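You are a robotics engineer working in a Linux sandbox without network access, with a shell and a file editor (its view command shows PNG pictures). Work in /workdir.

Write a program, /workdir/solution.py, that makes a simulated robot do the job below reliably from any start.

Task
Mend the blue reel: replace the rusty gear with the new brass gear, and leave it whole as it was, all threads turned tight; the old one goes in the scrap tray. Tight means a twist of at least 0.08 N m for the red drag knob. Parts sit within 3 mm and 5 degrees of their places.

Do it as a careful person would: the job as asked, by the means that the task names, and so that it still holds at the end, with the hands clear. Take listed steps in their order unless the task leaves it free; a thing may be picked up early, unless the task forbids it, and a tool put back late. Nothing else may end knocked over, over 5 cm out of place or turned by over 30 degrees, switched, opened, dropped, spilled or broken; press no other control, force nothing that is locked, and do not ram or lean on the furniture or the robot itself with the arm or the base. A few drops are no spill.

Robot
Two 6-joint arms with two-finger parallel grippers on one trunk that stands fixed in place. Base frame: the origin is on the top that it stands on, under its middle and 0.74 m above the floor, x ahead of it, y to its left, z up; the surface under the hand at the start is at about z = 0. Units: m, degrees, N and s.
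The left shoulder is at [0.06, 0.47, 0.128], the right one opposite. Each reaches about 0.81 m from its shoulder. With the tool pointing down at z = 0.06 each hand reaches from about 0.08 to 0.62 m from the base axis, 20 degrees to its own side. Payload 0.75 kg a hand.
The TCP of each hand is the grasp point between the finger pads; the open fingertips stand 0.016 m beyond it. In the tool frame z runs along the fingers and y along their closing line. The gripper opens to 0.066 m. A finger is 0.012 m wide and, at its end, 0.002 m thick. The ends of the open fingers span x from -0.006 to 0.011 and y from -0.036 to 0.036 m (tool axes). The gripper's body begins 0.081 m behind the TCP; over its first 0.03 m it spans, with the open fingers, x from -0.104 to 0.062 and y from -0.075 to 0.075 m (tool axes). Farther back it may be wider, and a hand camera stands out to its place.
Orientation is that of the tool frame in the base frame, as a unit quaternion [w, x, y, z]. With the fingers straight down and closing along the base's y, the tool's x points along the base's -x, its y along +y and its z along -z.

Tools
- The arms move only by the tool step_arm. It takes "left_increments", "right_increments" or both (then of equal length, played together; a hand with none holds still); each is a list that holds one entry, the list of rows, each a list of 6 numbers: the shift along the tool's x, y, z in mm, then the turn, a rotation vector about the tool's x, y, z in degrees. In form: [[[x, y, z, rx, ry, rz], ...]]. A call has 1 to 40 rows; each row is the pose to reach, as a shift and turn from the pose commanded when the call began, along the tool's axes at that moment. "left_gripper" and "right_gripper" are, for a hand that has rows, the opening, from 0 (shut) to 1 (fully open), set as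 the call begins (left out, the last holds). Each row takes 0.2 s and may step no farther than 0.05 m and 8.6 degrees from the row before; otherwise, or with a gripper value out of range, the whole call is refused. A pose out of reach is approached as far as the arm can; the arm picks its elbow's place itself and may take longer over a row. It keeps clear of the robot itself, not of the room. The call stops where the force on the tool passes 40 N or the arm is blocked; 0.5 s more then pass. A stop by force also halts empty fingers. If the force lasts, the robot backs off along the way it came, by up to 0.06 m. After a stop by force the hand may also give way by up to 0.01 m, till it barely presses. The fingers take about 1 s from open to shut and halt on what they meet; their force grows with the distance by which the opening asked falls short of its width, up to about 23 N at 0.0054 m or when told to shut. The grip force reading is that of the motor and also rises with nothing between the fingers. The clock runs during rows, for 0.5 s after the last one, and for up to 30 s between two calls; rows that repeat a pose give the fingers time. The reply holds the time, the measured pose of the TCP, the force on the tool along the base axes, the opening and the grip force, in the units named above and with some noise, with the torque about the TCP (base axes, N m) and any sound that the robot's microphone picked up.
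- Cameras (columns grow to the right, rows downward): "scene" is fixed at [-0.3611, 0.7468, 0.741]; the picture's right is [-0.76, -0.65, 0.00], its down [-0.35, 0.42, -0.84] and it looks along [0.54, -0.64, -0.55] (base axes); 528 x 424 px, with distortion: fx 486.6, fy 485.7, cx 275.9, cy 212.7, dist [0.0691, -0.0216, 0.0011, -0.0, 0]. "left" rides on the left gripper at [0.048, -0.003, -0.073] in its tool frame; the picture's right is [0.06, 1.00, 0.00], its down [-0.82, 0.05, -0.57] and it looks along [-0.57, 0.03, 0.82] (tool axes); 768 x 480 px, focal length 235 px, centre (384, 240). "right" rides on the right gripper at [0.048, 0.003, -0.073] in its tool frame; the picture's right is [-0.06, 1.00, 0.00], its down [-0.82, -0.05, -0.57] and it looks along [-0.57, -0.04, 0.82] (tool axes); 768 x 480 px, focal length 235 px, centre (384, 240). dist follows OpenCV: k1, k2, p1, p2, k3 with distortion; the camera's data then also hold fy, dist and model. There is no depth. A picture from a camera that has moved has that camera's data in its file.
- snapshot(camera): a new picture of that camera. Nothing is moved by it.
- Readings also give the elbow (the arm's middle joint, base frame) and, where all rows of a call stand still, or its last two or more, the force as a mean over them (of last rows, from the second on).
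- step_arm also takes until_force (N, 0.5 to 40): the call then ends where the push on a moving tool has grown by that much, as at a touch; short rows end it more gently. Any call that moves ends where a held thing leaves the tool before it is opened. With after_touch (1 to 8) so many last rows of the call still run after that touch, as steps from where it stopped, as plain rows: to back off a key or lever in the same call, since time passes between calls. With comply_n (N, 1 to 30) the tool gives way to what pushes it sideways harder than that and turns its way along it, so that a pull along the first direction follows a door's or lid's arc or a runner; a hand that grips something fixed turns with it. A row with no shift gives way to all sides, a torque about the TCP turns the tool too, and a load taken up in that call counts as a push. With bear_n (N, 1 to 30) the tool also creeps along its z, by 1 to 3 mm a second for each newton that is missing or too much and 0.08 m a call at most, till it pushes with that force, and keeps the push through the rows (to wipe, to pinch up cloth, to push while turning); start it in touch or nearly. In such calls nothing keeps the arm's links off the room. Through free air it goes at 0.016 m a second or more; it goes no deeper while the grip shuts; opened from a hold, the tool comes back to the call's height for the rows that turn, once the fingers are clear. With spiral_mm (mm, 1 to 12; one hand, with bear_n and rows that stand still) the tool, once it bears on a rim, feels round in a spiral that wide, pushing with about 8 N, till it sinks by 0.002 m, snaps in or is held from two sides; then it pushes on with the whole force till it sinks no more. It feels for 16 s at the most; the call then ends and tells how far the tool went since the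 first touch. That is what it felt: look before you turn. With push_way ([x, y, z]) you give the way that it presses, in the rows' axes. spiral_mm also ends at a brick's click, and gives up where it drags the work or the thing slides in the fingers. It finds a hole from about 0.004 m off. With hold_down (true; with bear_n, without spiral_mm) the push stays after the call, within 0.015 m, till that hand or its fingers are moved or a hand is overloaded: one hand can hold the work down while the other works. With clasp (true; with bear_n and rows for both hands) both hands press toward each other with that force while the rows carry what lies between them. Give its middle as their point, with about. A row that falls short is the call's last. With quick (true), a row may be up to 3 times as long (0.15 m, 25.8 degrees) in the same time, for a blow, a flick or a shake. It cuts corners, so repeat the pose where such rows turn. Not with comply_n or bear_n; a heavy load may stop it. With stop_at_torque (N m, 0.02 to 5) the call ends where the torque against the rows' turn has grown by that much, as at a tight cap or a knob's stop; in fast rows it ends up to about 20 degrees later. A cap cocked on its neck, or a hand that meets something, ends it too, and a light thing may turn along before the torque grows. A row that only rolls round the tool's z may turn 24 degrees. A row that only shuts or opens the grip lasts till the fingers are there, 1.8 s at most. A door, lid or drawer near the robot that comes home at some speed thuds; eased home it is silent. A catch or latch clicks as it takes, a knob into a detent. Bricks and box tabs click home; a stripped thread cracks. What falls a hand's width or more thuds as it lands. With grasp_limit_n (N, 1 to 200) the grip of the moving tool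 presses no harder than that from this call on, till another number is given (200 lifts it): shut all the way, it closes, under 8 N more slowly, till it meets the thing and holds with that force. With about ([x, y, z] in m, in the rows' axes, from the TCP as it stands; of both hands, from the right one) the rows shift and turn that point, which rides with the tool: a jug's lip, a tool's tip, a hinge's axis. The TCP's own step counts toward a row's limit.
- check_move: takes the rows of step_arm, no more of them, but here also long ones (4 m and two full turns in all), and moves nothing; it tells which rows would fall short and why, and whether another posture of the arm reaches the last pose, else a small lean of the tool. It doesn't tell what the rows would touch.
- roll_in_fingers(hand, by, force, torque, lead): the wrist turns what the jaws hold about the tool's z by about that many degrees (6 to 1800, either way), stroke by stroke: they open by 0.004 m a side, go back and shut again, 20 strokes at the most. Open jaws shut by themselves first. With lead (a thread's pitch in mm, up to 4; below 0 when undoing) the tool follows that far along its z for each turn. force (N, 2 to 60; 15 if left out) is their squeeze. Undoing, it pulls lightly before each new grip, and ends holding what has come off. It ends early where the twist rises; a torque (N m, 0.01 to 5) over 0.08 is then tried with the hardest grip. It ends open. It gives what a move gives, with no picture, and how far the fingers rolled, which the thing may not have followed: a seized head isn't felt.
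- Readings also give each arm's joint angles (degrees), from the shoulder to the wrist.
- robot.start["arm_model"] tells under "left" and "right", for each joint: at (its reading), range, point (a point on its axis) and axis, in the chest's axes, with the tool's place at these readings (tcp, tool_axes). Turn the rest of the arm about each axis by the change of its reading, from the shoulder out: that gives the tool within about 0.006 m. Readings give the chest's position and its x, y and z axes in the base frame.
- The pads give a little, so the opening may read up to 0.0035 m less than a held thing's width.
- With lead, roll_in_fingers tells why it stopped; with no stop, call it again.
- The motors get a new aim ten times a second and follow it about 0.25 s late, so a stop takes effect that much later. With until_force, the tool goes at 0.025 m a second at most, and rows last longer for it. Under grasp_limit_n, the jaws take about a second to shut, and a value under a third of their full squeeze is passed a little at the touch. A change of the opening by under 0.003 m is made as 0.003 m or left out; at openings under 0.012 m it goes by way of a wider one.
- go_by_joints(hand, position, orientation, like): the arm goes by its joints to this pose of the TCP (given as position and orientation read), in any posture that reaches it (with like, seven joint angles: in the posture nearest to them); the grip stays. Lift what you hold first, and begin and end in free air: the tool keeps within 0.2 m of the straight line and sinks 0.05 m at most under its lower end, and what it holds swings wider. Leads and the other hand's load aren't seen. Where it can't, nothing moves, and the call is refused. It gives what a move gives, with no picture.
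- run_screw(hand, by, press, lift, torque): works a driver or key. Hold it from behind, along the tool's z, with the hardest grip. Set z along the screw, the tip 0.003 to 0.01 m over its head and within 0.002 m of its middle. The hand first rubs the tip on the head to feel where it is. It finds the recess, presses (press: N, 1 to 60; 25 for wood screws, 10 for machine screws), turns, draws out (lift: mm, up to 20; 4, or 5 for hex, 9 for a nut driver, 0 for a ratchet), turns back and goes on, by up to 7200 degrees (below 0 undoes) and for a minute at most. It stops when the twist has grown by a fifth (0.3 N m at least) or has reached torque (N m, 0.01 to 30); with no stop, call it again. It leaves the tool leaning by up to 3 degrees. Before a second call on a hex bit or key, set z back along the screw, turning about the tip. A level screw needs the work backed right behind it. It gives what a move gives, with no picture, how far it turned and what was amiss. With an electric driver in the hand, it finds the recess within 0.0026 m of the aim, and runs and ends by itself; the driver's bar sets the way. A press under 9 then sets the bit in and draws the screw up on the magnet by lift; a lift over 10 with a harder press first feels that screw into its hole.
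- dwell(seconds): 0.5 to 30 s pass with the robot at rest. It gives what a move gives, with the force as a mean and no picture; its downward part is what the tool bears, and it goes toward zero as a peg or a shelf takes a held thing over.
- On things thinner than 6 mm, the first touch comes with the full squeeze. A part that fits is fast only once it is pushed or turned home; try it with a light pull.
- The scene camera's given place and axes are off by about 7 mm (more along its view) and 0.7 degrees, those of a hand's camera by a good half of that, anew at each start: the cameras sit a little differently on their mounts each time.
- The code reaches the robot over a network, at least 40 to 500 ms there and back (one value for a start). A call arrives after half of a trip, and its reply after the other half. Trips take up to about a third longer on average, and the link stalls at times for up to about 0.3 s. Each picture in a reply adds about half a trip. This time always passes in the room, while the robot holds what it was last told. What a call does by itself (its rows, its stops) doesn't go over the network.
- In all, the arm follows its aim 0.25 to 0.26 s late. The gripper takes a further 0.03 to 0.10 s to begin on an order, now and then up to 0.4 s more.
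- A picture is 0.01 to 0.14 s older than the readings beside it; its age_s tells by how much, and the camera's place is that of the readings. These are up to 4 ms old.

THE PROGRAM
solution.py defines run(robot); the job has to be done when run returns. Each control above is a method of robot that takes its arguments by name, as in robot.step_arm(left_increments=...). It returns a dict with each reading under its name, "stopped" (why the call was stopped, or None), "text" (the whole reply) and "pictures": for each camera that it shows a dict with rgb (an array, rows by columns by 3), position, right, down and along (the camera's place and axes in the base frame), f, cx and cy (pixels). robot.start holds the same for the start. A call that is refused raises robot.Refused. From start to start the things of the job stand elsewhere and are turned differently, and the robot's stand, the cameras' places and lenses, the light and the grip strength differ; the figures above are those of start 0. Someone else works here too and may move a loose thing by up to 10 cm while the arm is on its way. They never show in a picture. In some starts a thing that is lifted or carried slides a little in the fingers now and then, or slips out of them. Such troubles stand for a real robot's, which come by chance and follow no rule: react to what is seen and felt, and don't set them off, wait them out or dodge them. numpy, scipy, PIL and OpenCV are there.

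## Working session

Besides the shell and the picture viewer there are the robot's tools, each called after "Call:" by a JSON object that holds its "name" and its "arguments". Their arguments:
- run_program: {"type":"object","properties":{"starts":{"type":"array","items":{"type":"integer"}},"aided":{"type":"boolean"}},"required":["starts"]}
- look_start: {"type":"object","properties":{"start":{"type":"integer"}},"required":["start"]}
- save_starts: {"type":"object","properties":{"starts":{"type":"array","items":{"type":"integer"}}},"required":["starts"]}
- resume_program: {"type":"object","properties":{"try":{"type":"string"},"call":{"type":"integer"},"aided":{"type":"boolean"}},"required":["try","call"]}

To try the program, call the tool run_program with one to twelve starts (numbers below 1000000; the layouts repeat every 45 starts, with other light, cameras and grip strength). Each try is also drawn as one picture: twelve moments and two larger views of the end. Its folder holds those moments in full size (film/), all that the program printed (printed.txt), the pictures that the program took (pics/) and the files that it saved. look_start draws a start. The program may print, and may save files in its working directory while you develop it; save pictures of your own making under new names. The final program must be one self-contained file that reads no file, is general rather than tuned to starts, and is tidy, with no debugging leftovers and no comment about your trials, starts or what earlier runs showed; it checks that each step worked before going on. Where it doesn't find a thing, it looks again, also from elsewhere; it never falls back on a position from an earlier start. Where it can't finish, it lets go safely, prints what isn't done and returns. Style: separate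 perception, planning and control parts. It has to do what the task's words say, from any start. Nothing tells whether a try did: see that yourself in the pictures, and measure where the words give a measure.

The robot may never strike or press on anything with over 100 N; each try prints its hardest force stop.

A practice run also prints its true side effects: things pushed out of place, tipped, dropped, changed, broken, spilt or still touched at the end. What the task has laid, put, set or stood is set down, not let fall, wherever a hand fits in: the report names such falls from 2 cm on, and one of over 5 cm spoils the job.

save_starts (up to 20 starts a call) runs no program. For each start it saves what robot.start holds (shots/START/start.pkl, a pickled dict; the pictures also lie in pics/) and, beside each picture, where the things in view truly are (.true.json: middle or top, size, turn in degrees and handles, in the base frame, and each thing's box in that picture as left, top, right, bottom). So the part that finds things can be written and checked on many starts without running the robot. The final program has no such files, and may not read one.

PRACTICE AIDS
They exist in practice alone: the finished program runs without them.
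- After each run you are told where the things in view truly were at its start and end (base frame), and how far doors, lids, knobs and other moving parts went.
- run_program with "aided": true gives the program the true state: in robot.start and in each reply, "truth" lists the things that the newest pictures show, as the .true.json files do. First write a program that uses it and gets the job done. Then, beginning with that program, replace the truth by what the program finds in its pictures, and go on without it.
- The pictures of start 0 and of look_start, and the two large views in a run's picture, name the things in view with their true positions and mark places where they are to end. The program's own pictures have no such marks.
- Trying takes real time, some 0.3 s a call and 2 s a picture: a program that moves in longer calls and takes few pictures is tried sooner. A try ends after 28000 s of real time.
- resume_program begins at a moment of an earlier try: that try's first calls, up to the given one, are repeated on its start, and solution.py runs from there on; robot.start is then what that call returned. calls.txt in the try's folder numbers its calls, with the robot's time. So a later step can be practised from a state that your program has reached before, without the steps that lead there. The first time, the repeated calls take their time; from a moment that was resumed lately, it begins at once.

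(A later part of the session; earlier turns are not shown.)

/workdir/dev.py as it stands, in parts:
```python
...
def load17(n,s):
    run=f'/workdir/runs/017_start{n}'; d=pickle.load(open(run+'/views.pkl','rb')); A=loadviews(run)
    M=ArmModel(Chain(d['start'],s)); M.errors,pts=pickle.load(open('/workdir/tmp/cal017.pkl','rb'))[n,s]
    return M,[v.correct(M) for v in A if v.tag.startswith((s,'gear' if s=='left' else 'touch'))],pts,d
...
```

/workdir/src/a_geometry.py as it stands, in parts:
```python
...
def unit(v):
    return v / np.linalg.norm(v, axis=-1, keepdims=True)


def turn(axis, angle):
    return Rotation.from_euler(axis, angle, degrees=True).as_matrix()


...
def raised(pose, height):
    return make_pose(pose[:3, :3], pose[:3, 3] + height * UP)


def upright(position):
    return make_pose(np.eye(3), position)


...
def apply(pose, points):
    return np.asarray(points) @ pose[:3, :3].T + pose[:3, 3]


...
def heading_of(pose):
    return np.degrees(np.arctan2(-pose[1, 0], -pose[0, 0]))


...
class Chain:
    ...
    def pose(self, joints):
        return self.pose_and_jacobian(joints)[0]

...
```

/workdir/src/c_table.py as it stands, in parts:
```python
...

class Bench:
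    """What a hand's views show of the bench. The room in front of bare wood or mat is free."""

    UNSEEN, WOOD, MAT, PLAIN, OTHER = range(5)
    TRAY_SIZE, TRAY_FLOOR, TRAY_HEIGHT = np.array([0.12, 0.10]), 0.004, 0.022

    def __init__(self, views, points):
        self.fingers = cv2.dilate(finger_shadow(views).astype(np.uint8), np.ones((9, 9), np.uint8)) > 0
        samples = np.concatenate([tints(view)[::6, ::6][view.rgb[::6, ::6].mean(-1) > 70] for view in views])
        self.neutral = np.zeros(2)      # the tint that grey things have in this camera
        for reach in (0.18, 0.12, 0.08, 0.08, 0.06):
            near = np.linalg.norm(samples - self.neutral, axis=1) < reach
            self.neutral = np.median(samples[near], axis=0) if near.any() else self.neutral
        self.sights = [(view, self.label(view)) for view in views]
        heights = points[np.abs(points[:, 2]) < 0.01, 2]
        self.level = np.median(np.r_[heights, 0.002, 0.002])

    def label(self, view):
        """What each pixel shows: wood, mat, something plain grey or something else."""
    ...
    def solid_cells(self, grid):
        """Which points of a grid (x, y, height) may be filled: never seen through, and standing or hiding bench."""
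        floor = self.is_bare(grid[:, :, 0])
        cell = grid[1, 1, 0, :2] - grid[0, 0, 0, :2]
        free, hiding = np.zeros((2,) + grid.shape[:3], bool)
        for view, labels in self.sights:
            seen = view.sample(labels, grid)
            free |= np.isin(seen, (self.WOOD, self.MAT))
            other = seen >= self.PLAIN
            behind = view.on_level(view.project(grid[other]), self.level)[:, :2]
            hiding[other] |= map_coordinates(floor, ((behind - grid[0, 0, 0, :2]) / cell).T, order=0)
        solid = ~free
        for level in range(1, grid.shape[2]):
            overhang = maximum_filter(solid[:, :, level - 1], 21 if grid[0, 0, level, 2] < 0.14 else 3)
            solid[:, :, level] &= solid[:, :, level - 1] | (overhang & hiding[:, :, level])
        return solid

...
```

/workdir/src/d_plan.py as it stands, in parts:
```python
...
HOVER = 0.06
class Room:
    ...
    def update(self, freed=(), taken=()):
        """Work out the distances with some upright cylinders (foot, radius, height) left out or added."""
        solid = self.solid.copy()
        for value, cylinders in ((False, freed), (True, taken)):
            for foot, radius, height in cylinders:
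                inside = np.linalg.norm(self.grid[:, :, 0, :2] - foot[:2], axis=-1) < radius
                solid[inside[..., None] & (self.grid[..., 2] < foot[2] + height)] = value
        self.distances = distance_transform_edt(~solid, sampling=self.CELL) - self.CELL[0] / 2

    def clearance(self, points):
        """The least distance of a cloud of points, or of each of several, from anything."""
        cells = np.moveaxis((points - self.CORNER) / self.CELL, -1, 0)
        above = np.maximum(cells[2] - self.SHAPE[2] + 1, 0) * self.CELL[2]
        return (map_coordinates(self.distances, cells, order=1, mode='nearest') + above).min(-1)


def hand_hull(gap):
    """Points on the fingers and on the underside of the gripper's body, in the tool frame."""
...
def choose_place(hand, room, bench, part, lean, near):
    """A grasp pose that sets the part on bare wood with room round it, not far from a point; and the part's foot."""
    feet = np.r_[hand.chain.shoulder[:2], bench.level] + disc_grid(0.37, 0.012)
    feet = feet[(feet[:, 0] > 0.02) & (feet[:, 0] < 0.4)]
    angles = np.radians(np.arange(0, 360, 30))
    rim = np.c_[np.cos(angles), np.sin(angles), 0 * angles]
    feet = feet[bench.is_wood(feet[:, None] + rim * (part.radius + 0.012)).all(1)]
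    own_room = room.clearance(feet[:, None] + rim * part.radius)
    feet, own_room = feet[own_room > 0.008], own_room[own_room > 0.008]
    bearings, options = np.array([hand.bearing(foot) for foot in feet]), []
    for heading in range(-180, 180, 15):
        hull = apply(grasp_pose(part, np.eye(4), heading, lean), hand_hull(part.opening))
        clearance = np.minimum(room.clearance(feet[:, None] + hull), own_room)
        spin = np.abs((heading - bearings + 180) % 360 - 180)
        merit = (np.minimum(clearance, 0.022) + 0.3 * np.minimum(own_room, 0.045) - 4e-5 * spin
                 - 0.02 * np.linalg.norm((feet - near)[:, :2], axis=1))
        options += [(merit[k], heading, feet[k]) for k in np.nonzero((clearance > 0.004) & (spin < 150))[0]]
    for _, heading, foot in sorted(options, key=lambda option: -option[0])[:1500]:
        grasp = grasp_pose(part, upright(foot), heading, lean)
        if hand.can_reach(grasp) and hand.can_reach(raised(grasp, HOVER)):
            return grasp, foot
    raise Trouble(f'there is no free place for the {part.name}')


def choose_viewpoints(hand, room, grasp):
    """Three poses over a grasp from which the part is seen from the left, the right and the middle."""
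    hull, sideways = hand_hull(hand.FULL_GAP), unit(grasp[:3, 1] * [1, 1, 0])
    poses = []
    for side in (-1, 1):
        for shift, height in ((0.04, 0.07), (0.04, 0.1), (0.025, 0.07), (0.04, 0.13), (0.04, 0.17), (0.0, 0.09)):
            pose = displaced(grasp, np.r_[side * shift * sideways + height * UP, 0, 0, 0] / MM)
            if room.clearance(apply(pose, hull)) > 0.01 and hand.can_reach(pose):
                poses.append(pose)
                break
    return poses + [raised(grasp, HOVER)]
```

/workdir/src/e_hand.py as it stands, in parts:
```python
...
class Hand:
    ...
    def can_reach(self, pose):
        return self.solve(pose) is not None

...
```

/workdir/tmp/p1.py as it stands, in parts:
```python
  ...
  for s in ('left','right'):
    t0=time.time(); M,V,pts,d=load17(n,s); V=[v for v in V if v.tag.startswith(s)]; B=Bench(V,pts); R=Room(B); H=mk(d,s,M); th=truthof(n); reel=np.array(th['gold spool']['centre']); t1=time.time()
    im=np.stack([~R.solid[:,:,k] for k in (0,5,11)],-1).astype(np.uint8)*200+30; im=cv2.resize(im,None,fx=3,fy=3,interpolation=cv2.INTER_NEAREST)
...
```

View /workdir/tmp/a.png

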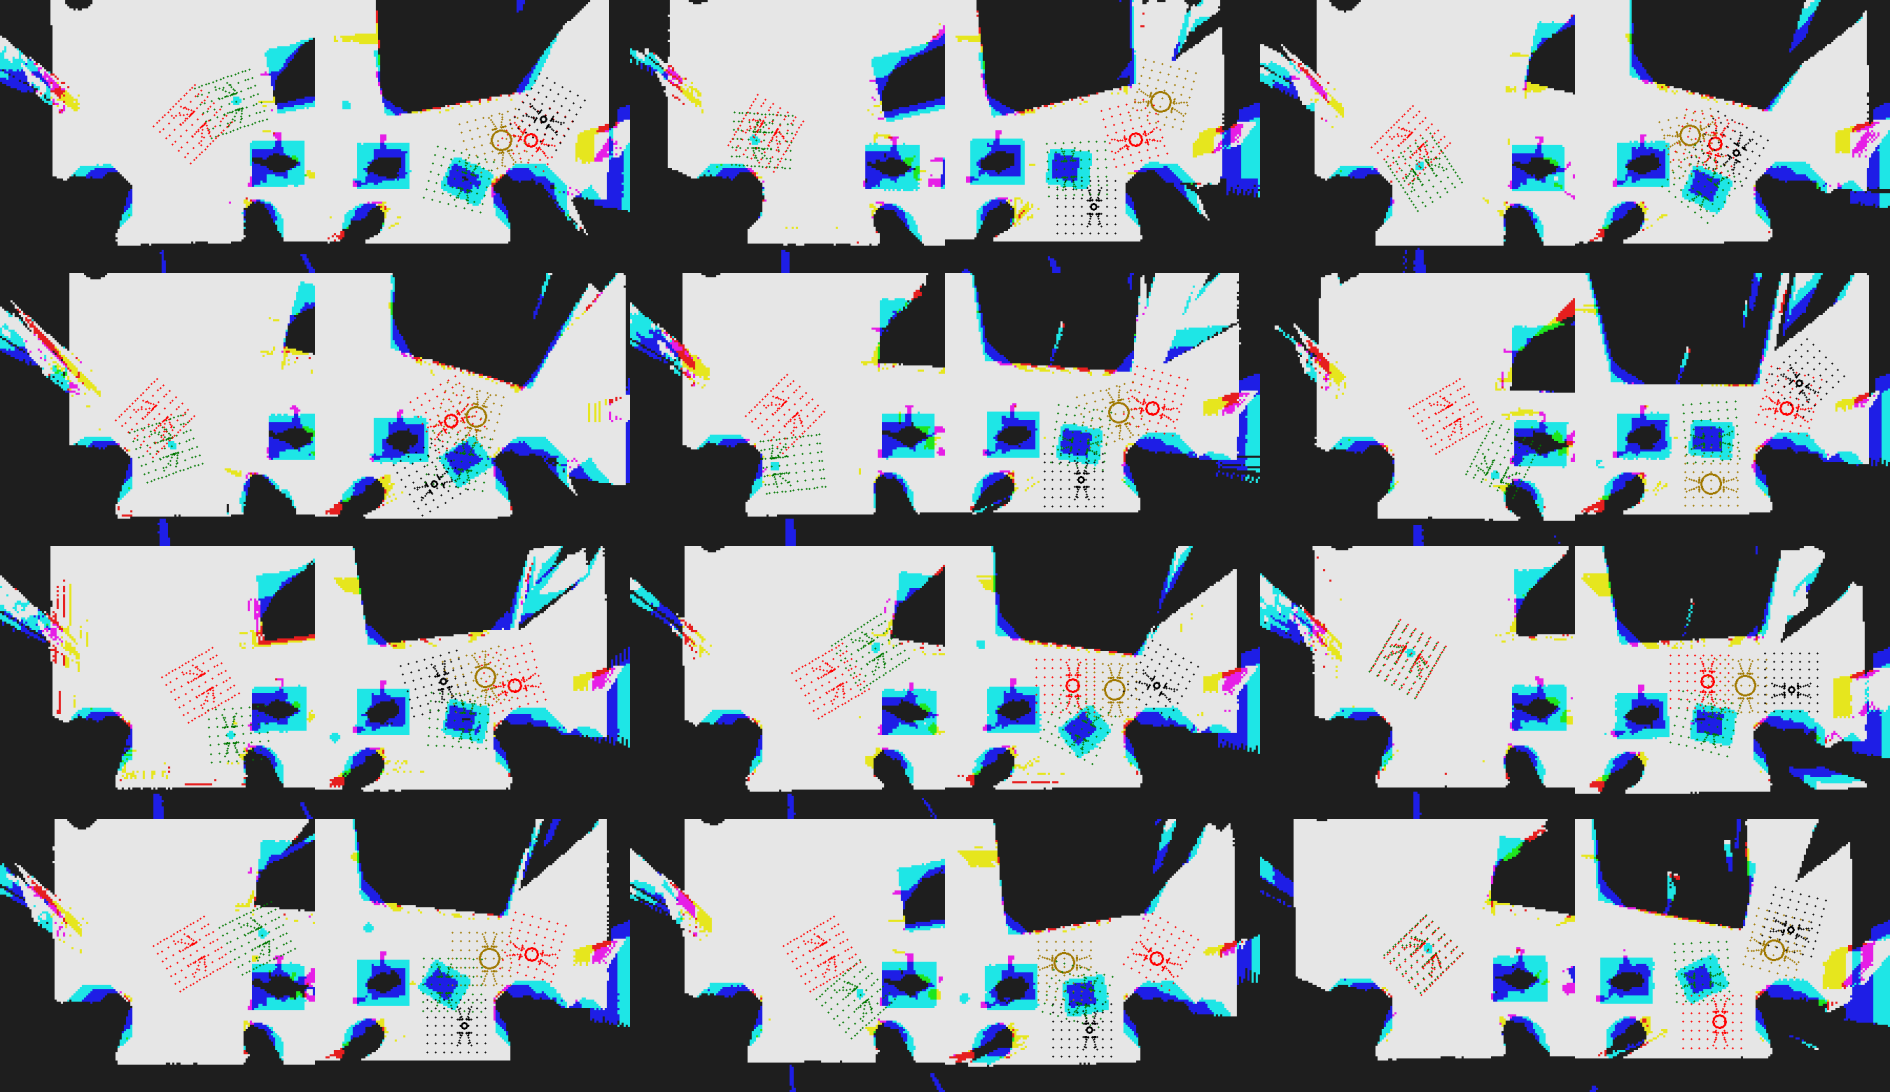

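```bash
cd /workdir && python - <<'E'
s=open('/workdir/src/d_plan.py').read()
s=s.replace("""        self.distances = distance_transform_edt(~solid, sampling=self.CELL) - self.CELL[0] / 2
""","""        outside, inside = (distance_transform_edt(cells, sampling=self.CELL) for cells in (~solid, solid))
        self.distances = np.where(solid, self.CELL[0] / 2 - inside, outside - self.CELL[0] / 2)
""")
s=s.replace('''"""The least distance of a cloud of points, or of each of several, from anything."""''','''"""The least distance of a cloud of points, or of each of several, from anything; below zero inside."""''')
i=s.index('def choose_viewpoints')
s=s[:i]+'''def choose_viewpoints(hand, room, grasp):
    """Poses over a grasp from which the part is seen from two sides and, last, from the middle."""
    hull, middle = hand_hull(hand.FULL_GAP), raised(grasp, HOVER)
    enough = min(room.clearance(apply(middle, hull)), 0.01)
    poses = [upright(turn('z', heading_of(grasp) + angle) @ [0.042, 0, 0.015]) @ middle
             for angle in (90, -90, 135, -135, 45, -45, 180, 0)]
    poses = [pose for pose in poses if room.clearance(apply(pose, hull)) >= enough and hand.can_reach(pose)]
    if not poses:
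        return [raised(middle, 0.05), middle]
    farthest = max(poses, key=lambda pose: np.linalg.norm(pose[:3, 3] - poses[0][:3, 3]))
    return [poses[0], farthest, middle]


'''
s=s.replace("(feet[:, 0] > 0.02)","(feet[:, 0] > 0.04)")
open('/workdir/src/d_plan.py','w').write(s)
E
python tmp/p1.py | grep " l "
```

```text
1 l lean 22 spin -27 9 3 [0.29 0.18 0.  ] 1.2 1.8 s
3 l lean 22 spin 142 11 3 [0.26 0.35 0.  ] 1.0 1.9 s
5 l lean 22 spin 132 15 3 [ 0.23  0.3  -0.  ] 1.1 1.9 s
10 l lean 22 spin 1 15 3 [0.23 0.29 0.  ] 1.0 1.8 s
13 l lean -15 spin -1 0 3 [ 0.24  0.29 -0.  ] 1.1 1.9 s
15 l lean -15 spin 109 -7 3 [ 0.23  0.19 -0.  ] 1.0 1.9 s
18 l lean -15 spin 130 -2 2 [0.24 0.16 0.01] 1.0 1.8 s
25 l lean 22 spin -22 -12 3 [0.25 0.16 0.  ] 1.0 1.9 s
36 l lean 22 spin 1 69 3 [0.32 0.31 0.01] 1.1 1.7 s
40 l lean 22 spin 69 -15 3 [0.25 0.18 0.  ] 1.0 2.0 s
43 l lean 22 spin 62 4 3 [ 0.25  0.18 -0.  ] 1.0 1.8 s
44 l lean 22 spin 0 61 3 [0.25 0.27 0.  ] 1.0 1.7 s
```

```bash
cd /workdir && python - <<'E'
s=open('/workdir/src/c_table.py').read()
s=s.replace('''class Bench:''','''def leaning_board(points):
    """The points that lie on one leaning plane, such as the leaflet's face, and its upward normal; or None."""
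    points = points[(points[:, 2] > 0.015) & (np.abs(points).max(1) < 0.7)]
    if len(points) < 15:
        return None
    a, b, c = points[np.random.default_rng(0).integers(len(points), size=(3, 600))]
    normals = unit(np.cross(b - a, c - a) + [1e-12, 0, 0])
    on_plane = np.abs(normals @ points.T - (normals * a).sum(1, keepdims=True)) < 4 * MM
    on_plane &= (np.abs(np.abs(normals[:, 2:]) - 0.45) < 0.3)
    face = points[on_plane[on_plane.sum(1).argmax()]]
    if len(face) < 15:
        return None
    normal = np.linalg.svd(face - face.mean(0), full_matrices=False)[2][2]
    return face, normal * np.sign(normal[2])


class Bench:''')
s=s.replace('''        self.level = np.median(np.r_[heights, 0.002, 0.002])
''','''        self.level = np.median(np.r_[heights, 0.002, 0.002])
        self.board = leaning_board(points)
''')
s=s.replace('''        solid = ~free
''','''        if self.board:      # no bench shows behind the room over its face
            face, normal = self.board
            ahead = (grid - face.mean(0)) @ normal
            near = np.linalg.norm(grid[:, :, :1, :2] - face[:, :2], axis=-1).min(-1) < 0.13
            free |= (ahead > 0.006) & (near & (ahead[:, :, 0] < 0.02))[..., None]
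        solid = ~free
''')
open('/workdir/src/c_table.py','w').write(s)
s=open('/workdir/tmp/p1.py').read()
s=s.replace("B=Bench(V,pts);","pr=load17(n,'right')[2]; pts=np.r_[pts,pr[pr[:,2]>.015]] if s=='left' else pts; B=Bench(V,pts);").replace("    out=[]\n","    out=[len(B.board[0]),B.board[1].round(2)]\n")
open('/workdir/tmp/p1.py','w').write(s)
E
python tmp/p1.py
```

```text
1 l 185 [-0.86 -0.16  0.49] lean 22 spin -27 13 3 [0.29 0.18 0.  ] 1.4 1.8 s
1 r 185 [-0.86 -0.16  0.49] tray [-4.  1.] 0.68 [ 0.23 -0.19] 24 3 [ 0.25 -0.29] 23 3 [ 0.23 -0.37] 23 3 lean 0 8 1.6 1.3 s
3 l 152 [-0.84 -0.2   0.5 ] lean 22 spin 142 11 3 [0.26 0.35 0.  ] 1.2 1.8 s
3 r 152 [-0.84 -0.2   0.5 ] tray [ 6. -3.] 0.71 [ 0.25 -0.3 ] 24 3 [ 0.24 -0.4 ] 39 3 [ 0.29 -0.23] 23 3 lean 0 20 1.5 1.3 s
5 l 100 [-0.84  0.21  0.5 ] lean 22 spin 132 15 3 [ 0.23  0.3  -0.  ] 1.1 1.7 s
5 r 86 [-0.84  0.21  0.5 ] tray [2. 0.] 0.76 [ 0.26 -0.17] 22 3 [ 0.22 -0.25] 34 3 [ 0.22 -0.35] 21 3 lean 0 30 1.3 1.4 s
10 l 156 [-0.83  0.23  0.5 ] lean 22 spin 1 15 3 [0.23 0.29 0.  ] 1.2 1.7 s
10 r 136 [-0.83  0.24  0.5 ] tray [-6.  2.] 0.67 [ 0.24 -0.3 ] 25 3 [ 0.23 -0.4 ] 27 3 [ 0.22 -0.23] 23 3 lean 0 17 1.5 1.4 s
13 l 146 [-0.87  0.07  0.49] lean -15 spin -1 0 3 [ 0.24  0.29 -0.  ] 1.1 1.7 s
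13 r 132 [-0.87  0.06  0.49] tray [7. 1.] 0.75 [ 0.28 -0.21] 27 3 [ 0.25 -0.31] 30 3 [ 0.24 -0.41] 23 3 lean 0 22 1.5 1.4 s
15 l 160 [-0.87  0.01  0.49] lean -15 spin 109 -7 3 [ 0.23  0.19 -0.  ] 1.2 1.8 s
15 r 160 [-0.87  0.01  0.49] tray [ 8. -1.] 0.71 [ 0.24 -0.46] 28 3 [ 0.24 -0.36] 23 3 [ 0.31 -0.49] 25 3 lean 0 24 1.5 1.3 s
18 l 90 [-0.86 -0.11  0.5 ] lean -15 spin 130 -2 2 [0.24 0.16 0.01] 1.1 1.9 s
18 r 86 [-0.85 -0.11  0.51] tray [0. 1.] 0.77 [ 0.24 -0.19] 22 3 [ 0.26 -0.29] 37 3 [ 0.23 -0.42] 22 3 lean 0 18 1.4 1.4 s
25 l 81 [-0.85  0.12  0.52] lean 22 spin 104 4 3 [0.25 0.16 0.  ] 1.1 1.8 s
25 r 67 [-0.86  0.12  0.5 ] tray [ 5. -1.] 0.75 [ 0.24 -0.21] 24 3 [ 0.24 -0.3 ] 30 3 [ 0.23 -0.4 ] 25 3 lean 0 28 1.3 1.3 s
36 l 114 [-0.86 -0.05  0.51] lean 22 spin 1 69 3 [0.32 0.31 0.01] 1.2 1.8 s
36 r 114 [-0.86 -0.05  0.51] tray [-9.  6.] 0.78 [ 0.25 -0.17] 28 3 [ 0.25 -0.27] 41 3 [ 0.2  -0.34] 23 3 lean 0 41 1.5 1.5 s
40 l 80 [-0.85  0.1   0.51] lean 0 spin 97 4 3 [0.25 0.18 0.  ] 1.1 2.0 s
40 r 76 [-0.86  0.09  0.51] tray [5. 2.] 0.77 [ 0.25 -0.29] 23 3 [ 0.3  -0.19] 22 3 [ 0.23 -0.36] 26 3 lean 0 19 1.4 1.5 s
43 l 160 [-0.85 -0.14  0.5 ] lean 22 spin 62 4 3 [ 0.25  0.18 -0.  ] 1.4 2.0 s
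43 r 157 [-0.85 -0.14  0.5 ] tray [-4.  7.] 0.75 [ 0.23 -0.18] 21 3 [ 0.25 -0.28] 23 3 [ 0.34 -0.53] 22 2 lean 0 46 1.6 1.4 s
44 l 265 [-0.85  0.17  0.5 ] lean 22 spin 0 61 3 [0.25 0.27 0.  ] 1.4 1.9 s
44 r 233 [-0.85  0.16  0.49] tray [ 8. -2.] 0.74 [ 0.05 -0.27] 24 3 [ 0.23 -0.35] 27 3 [ 0.23 -0.45] 25 3 lean 0 38 1.6 1.4 s
```

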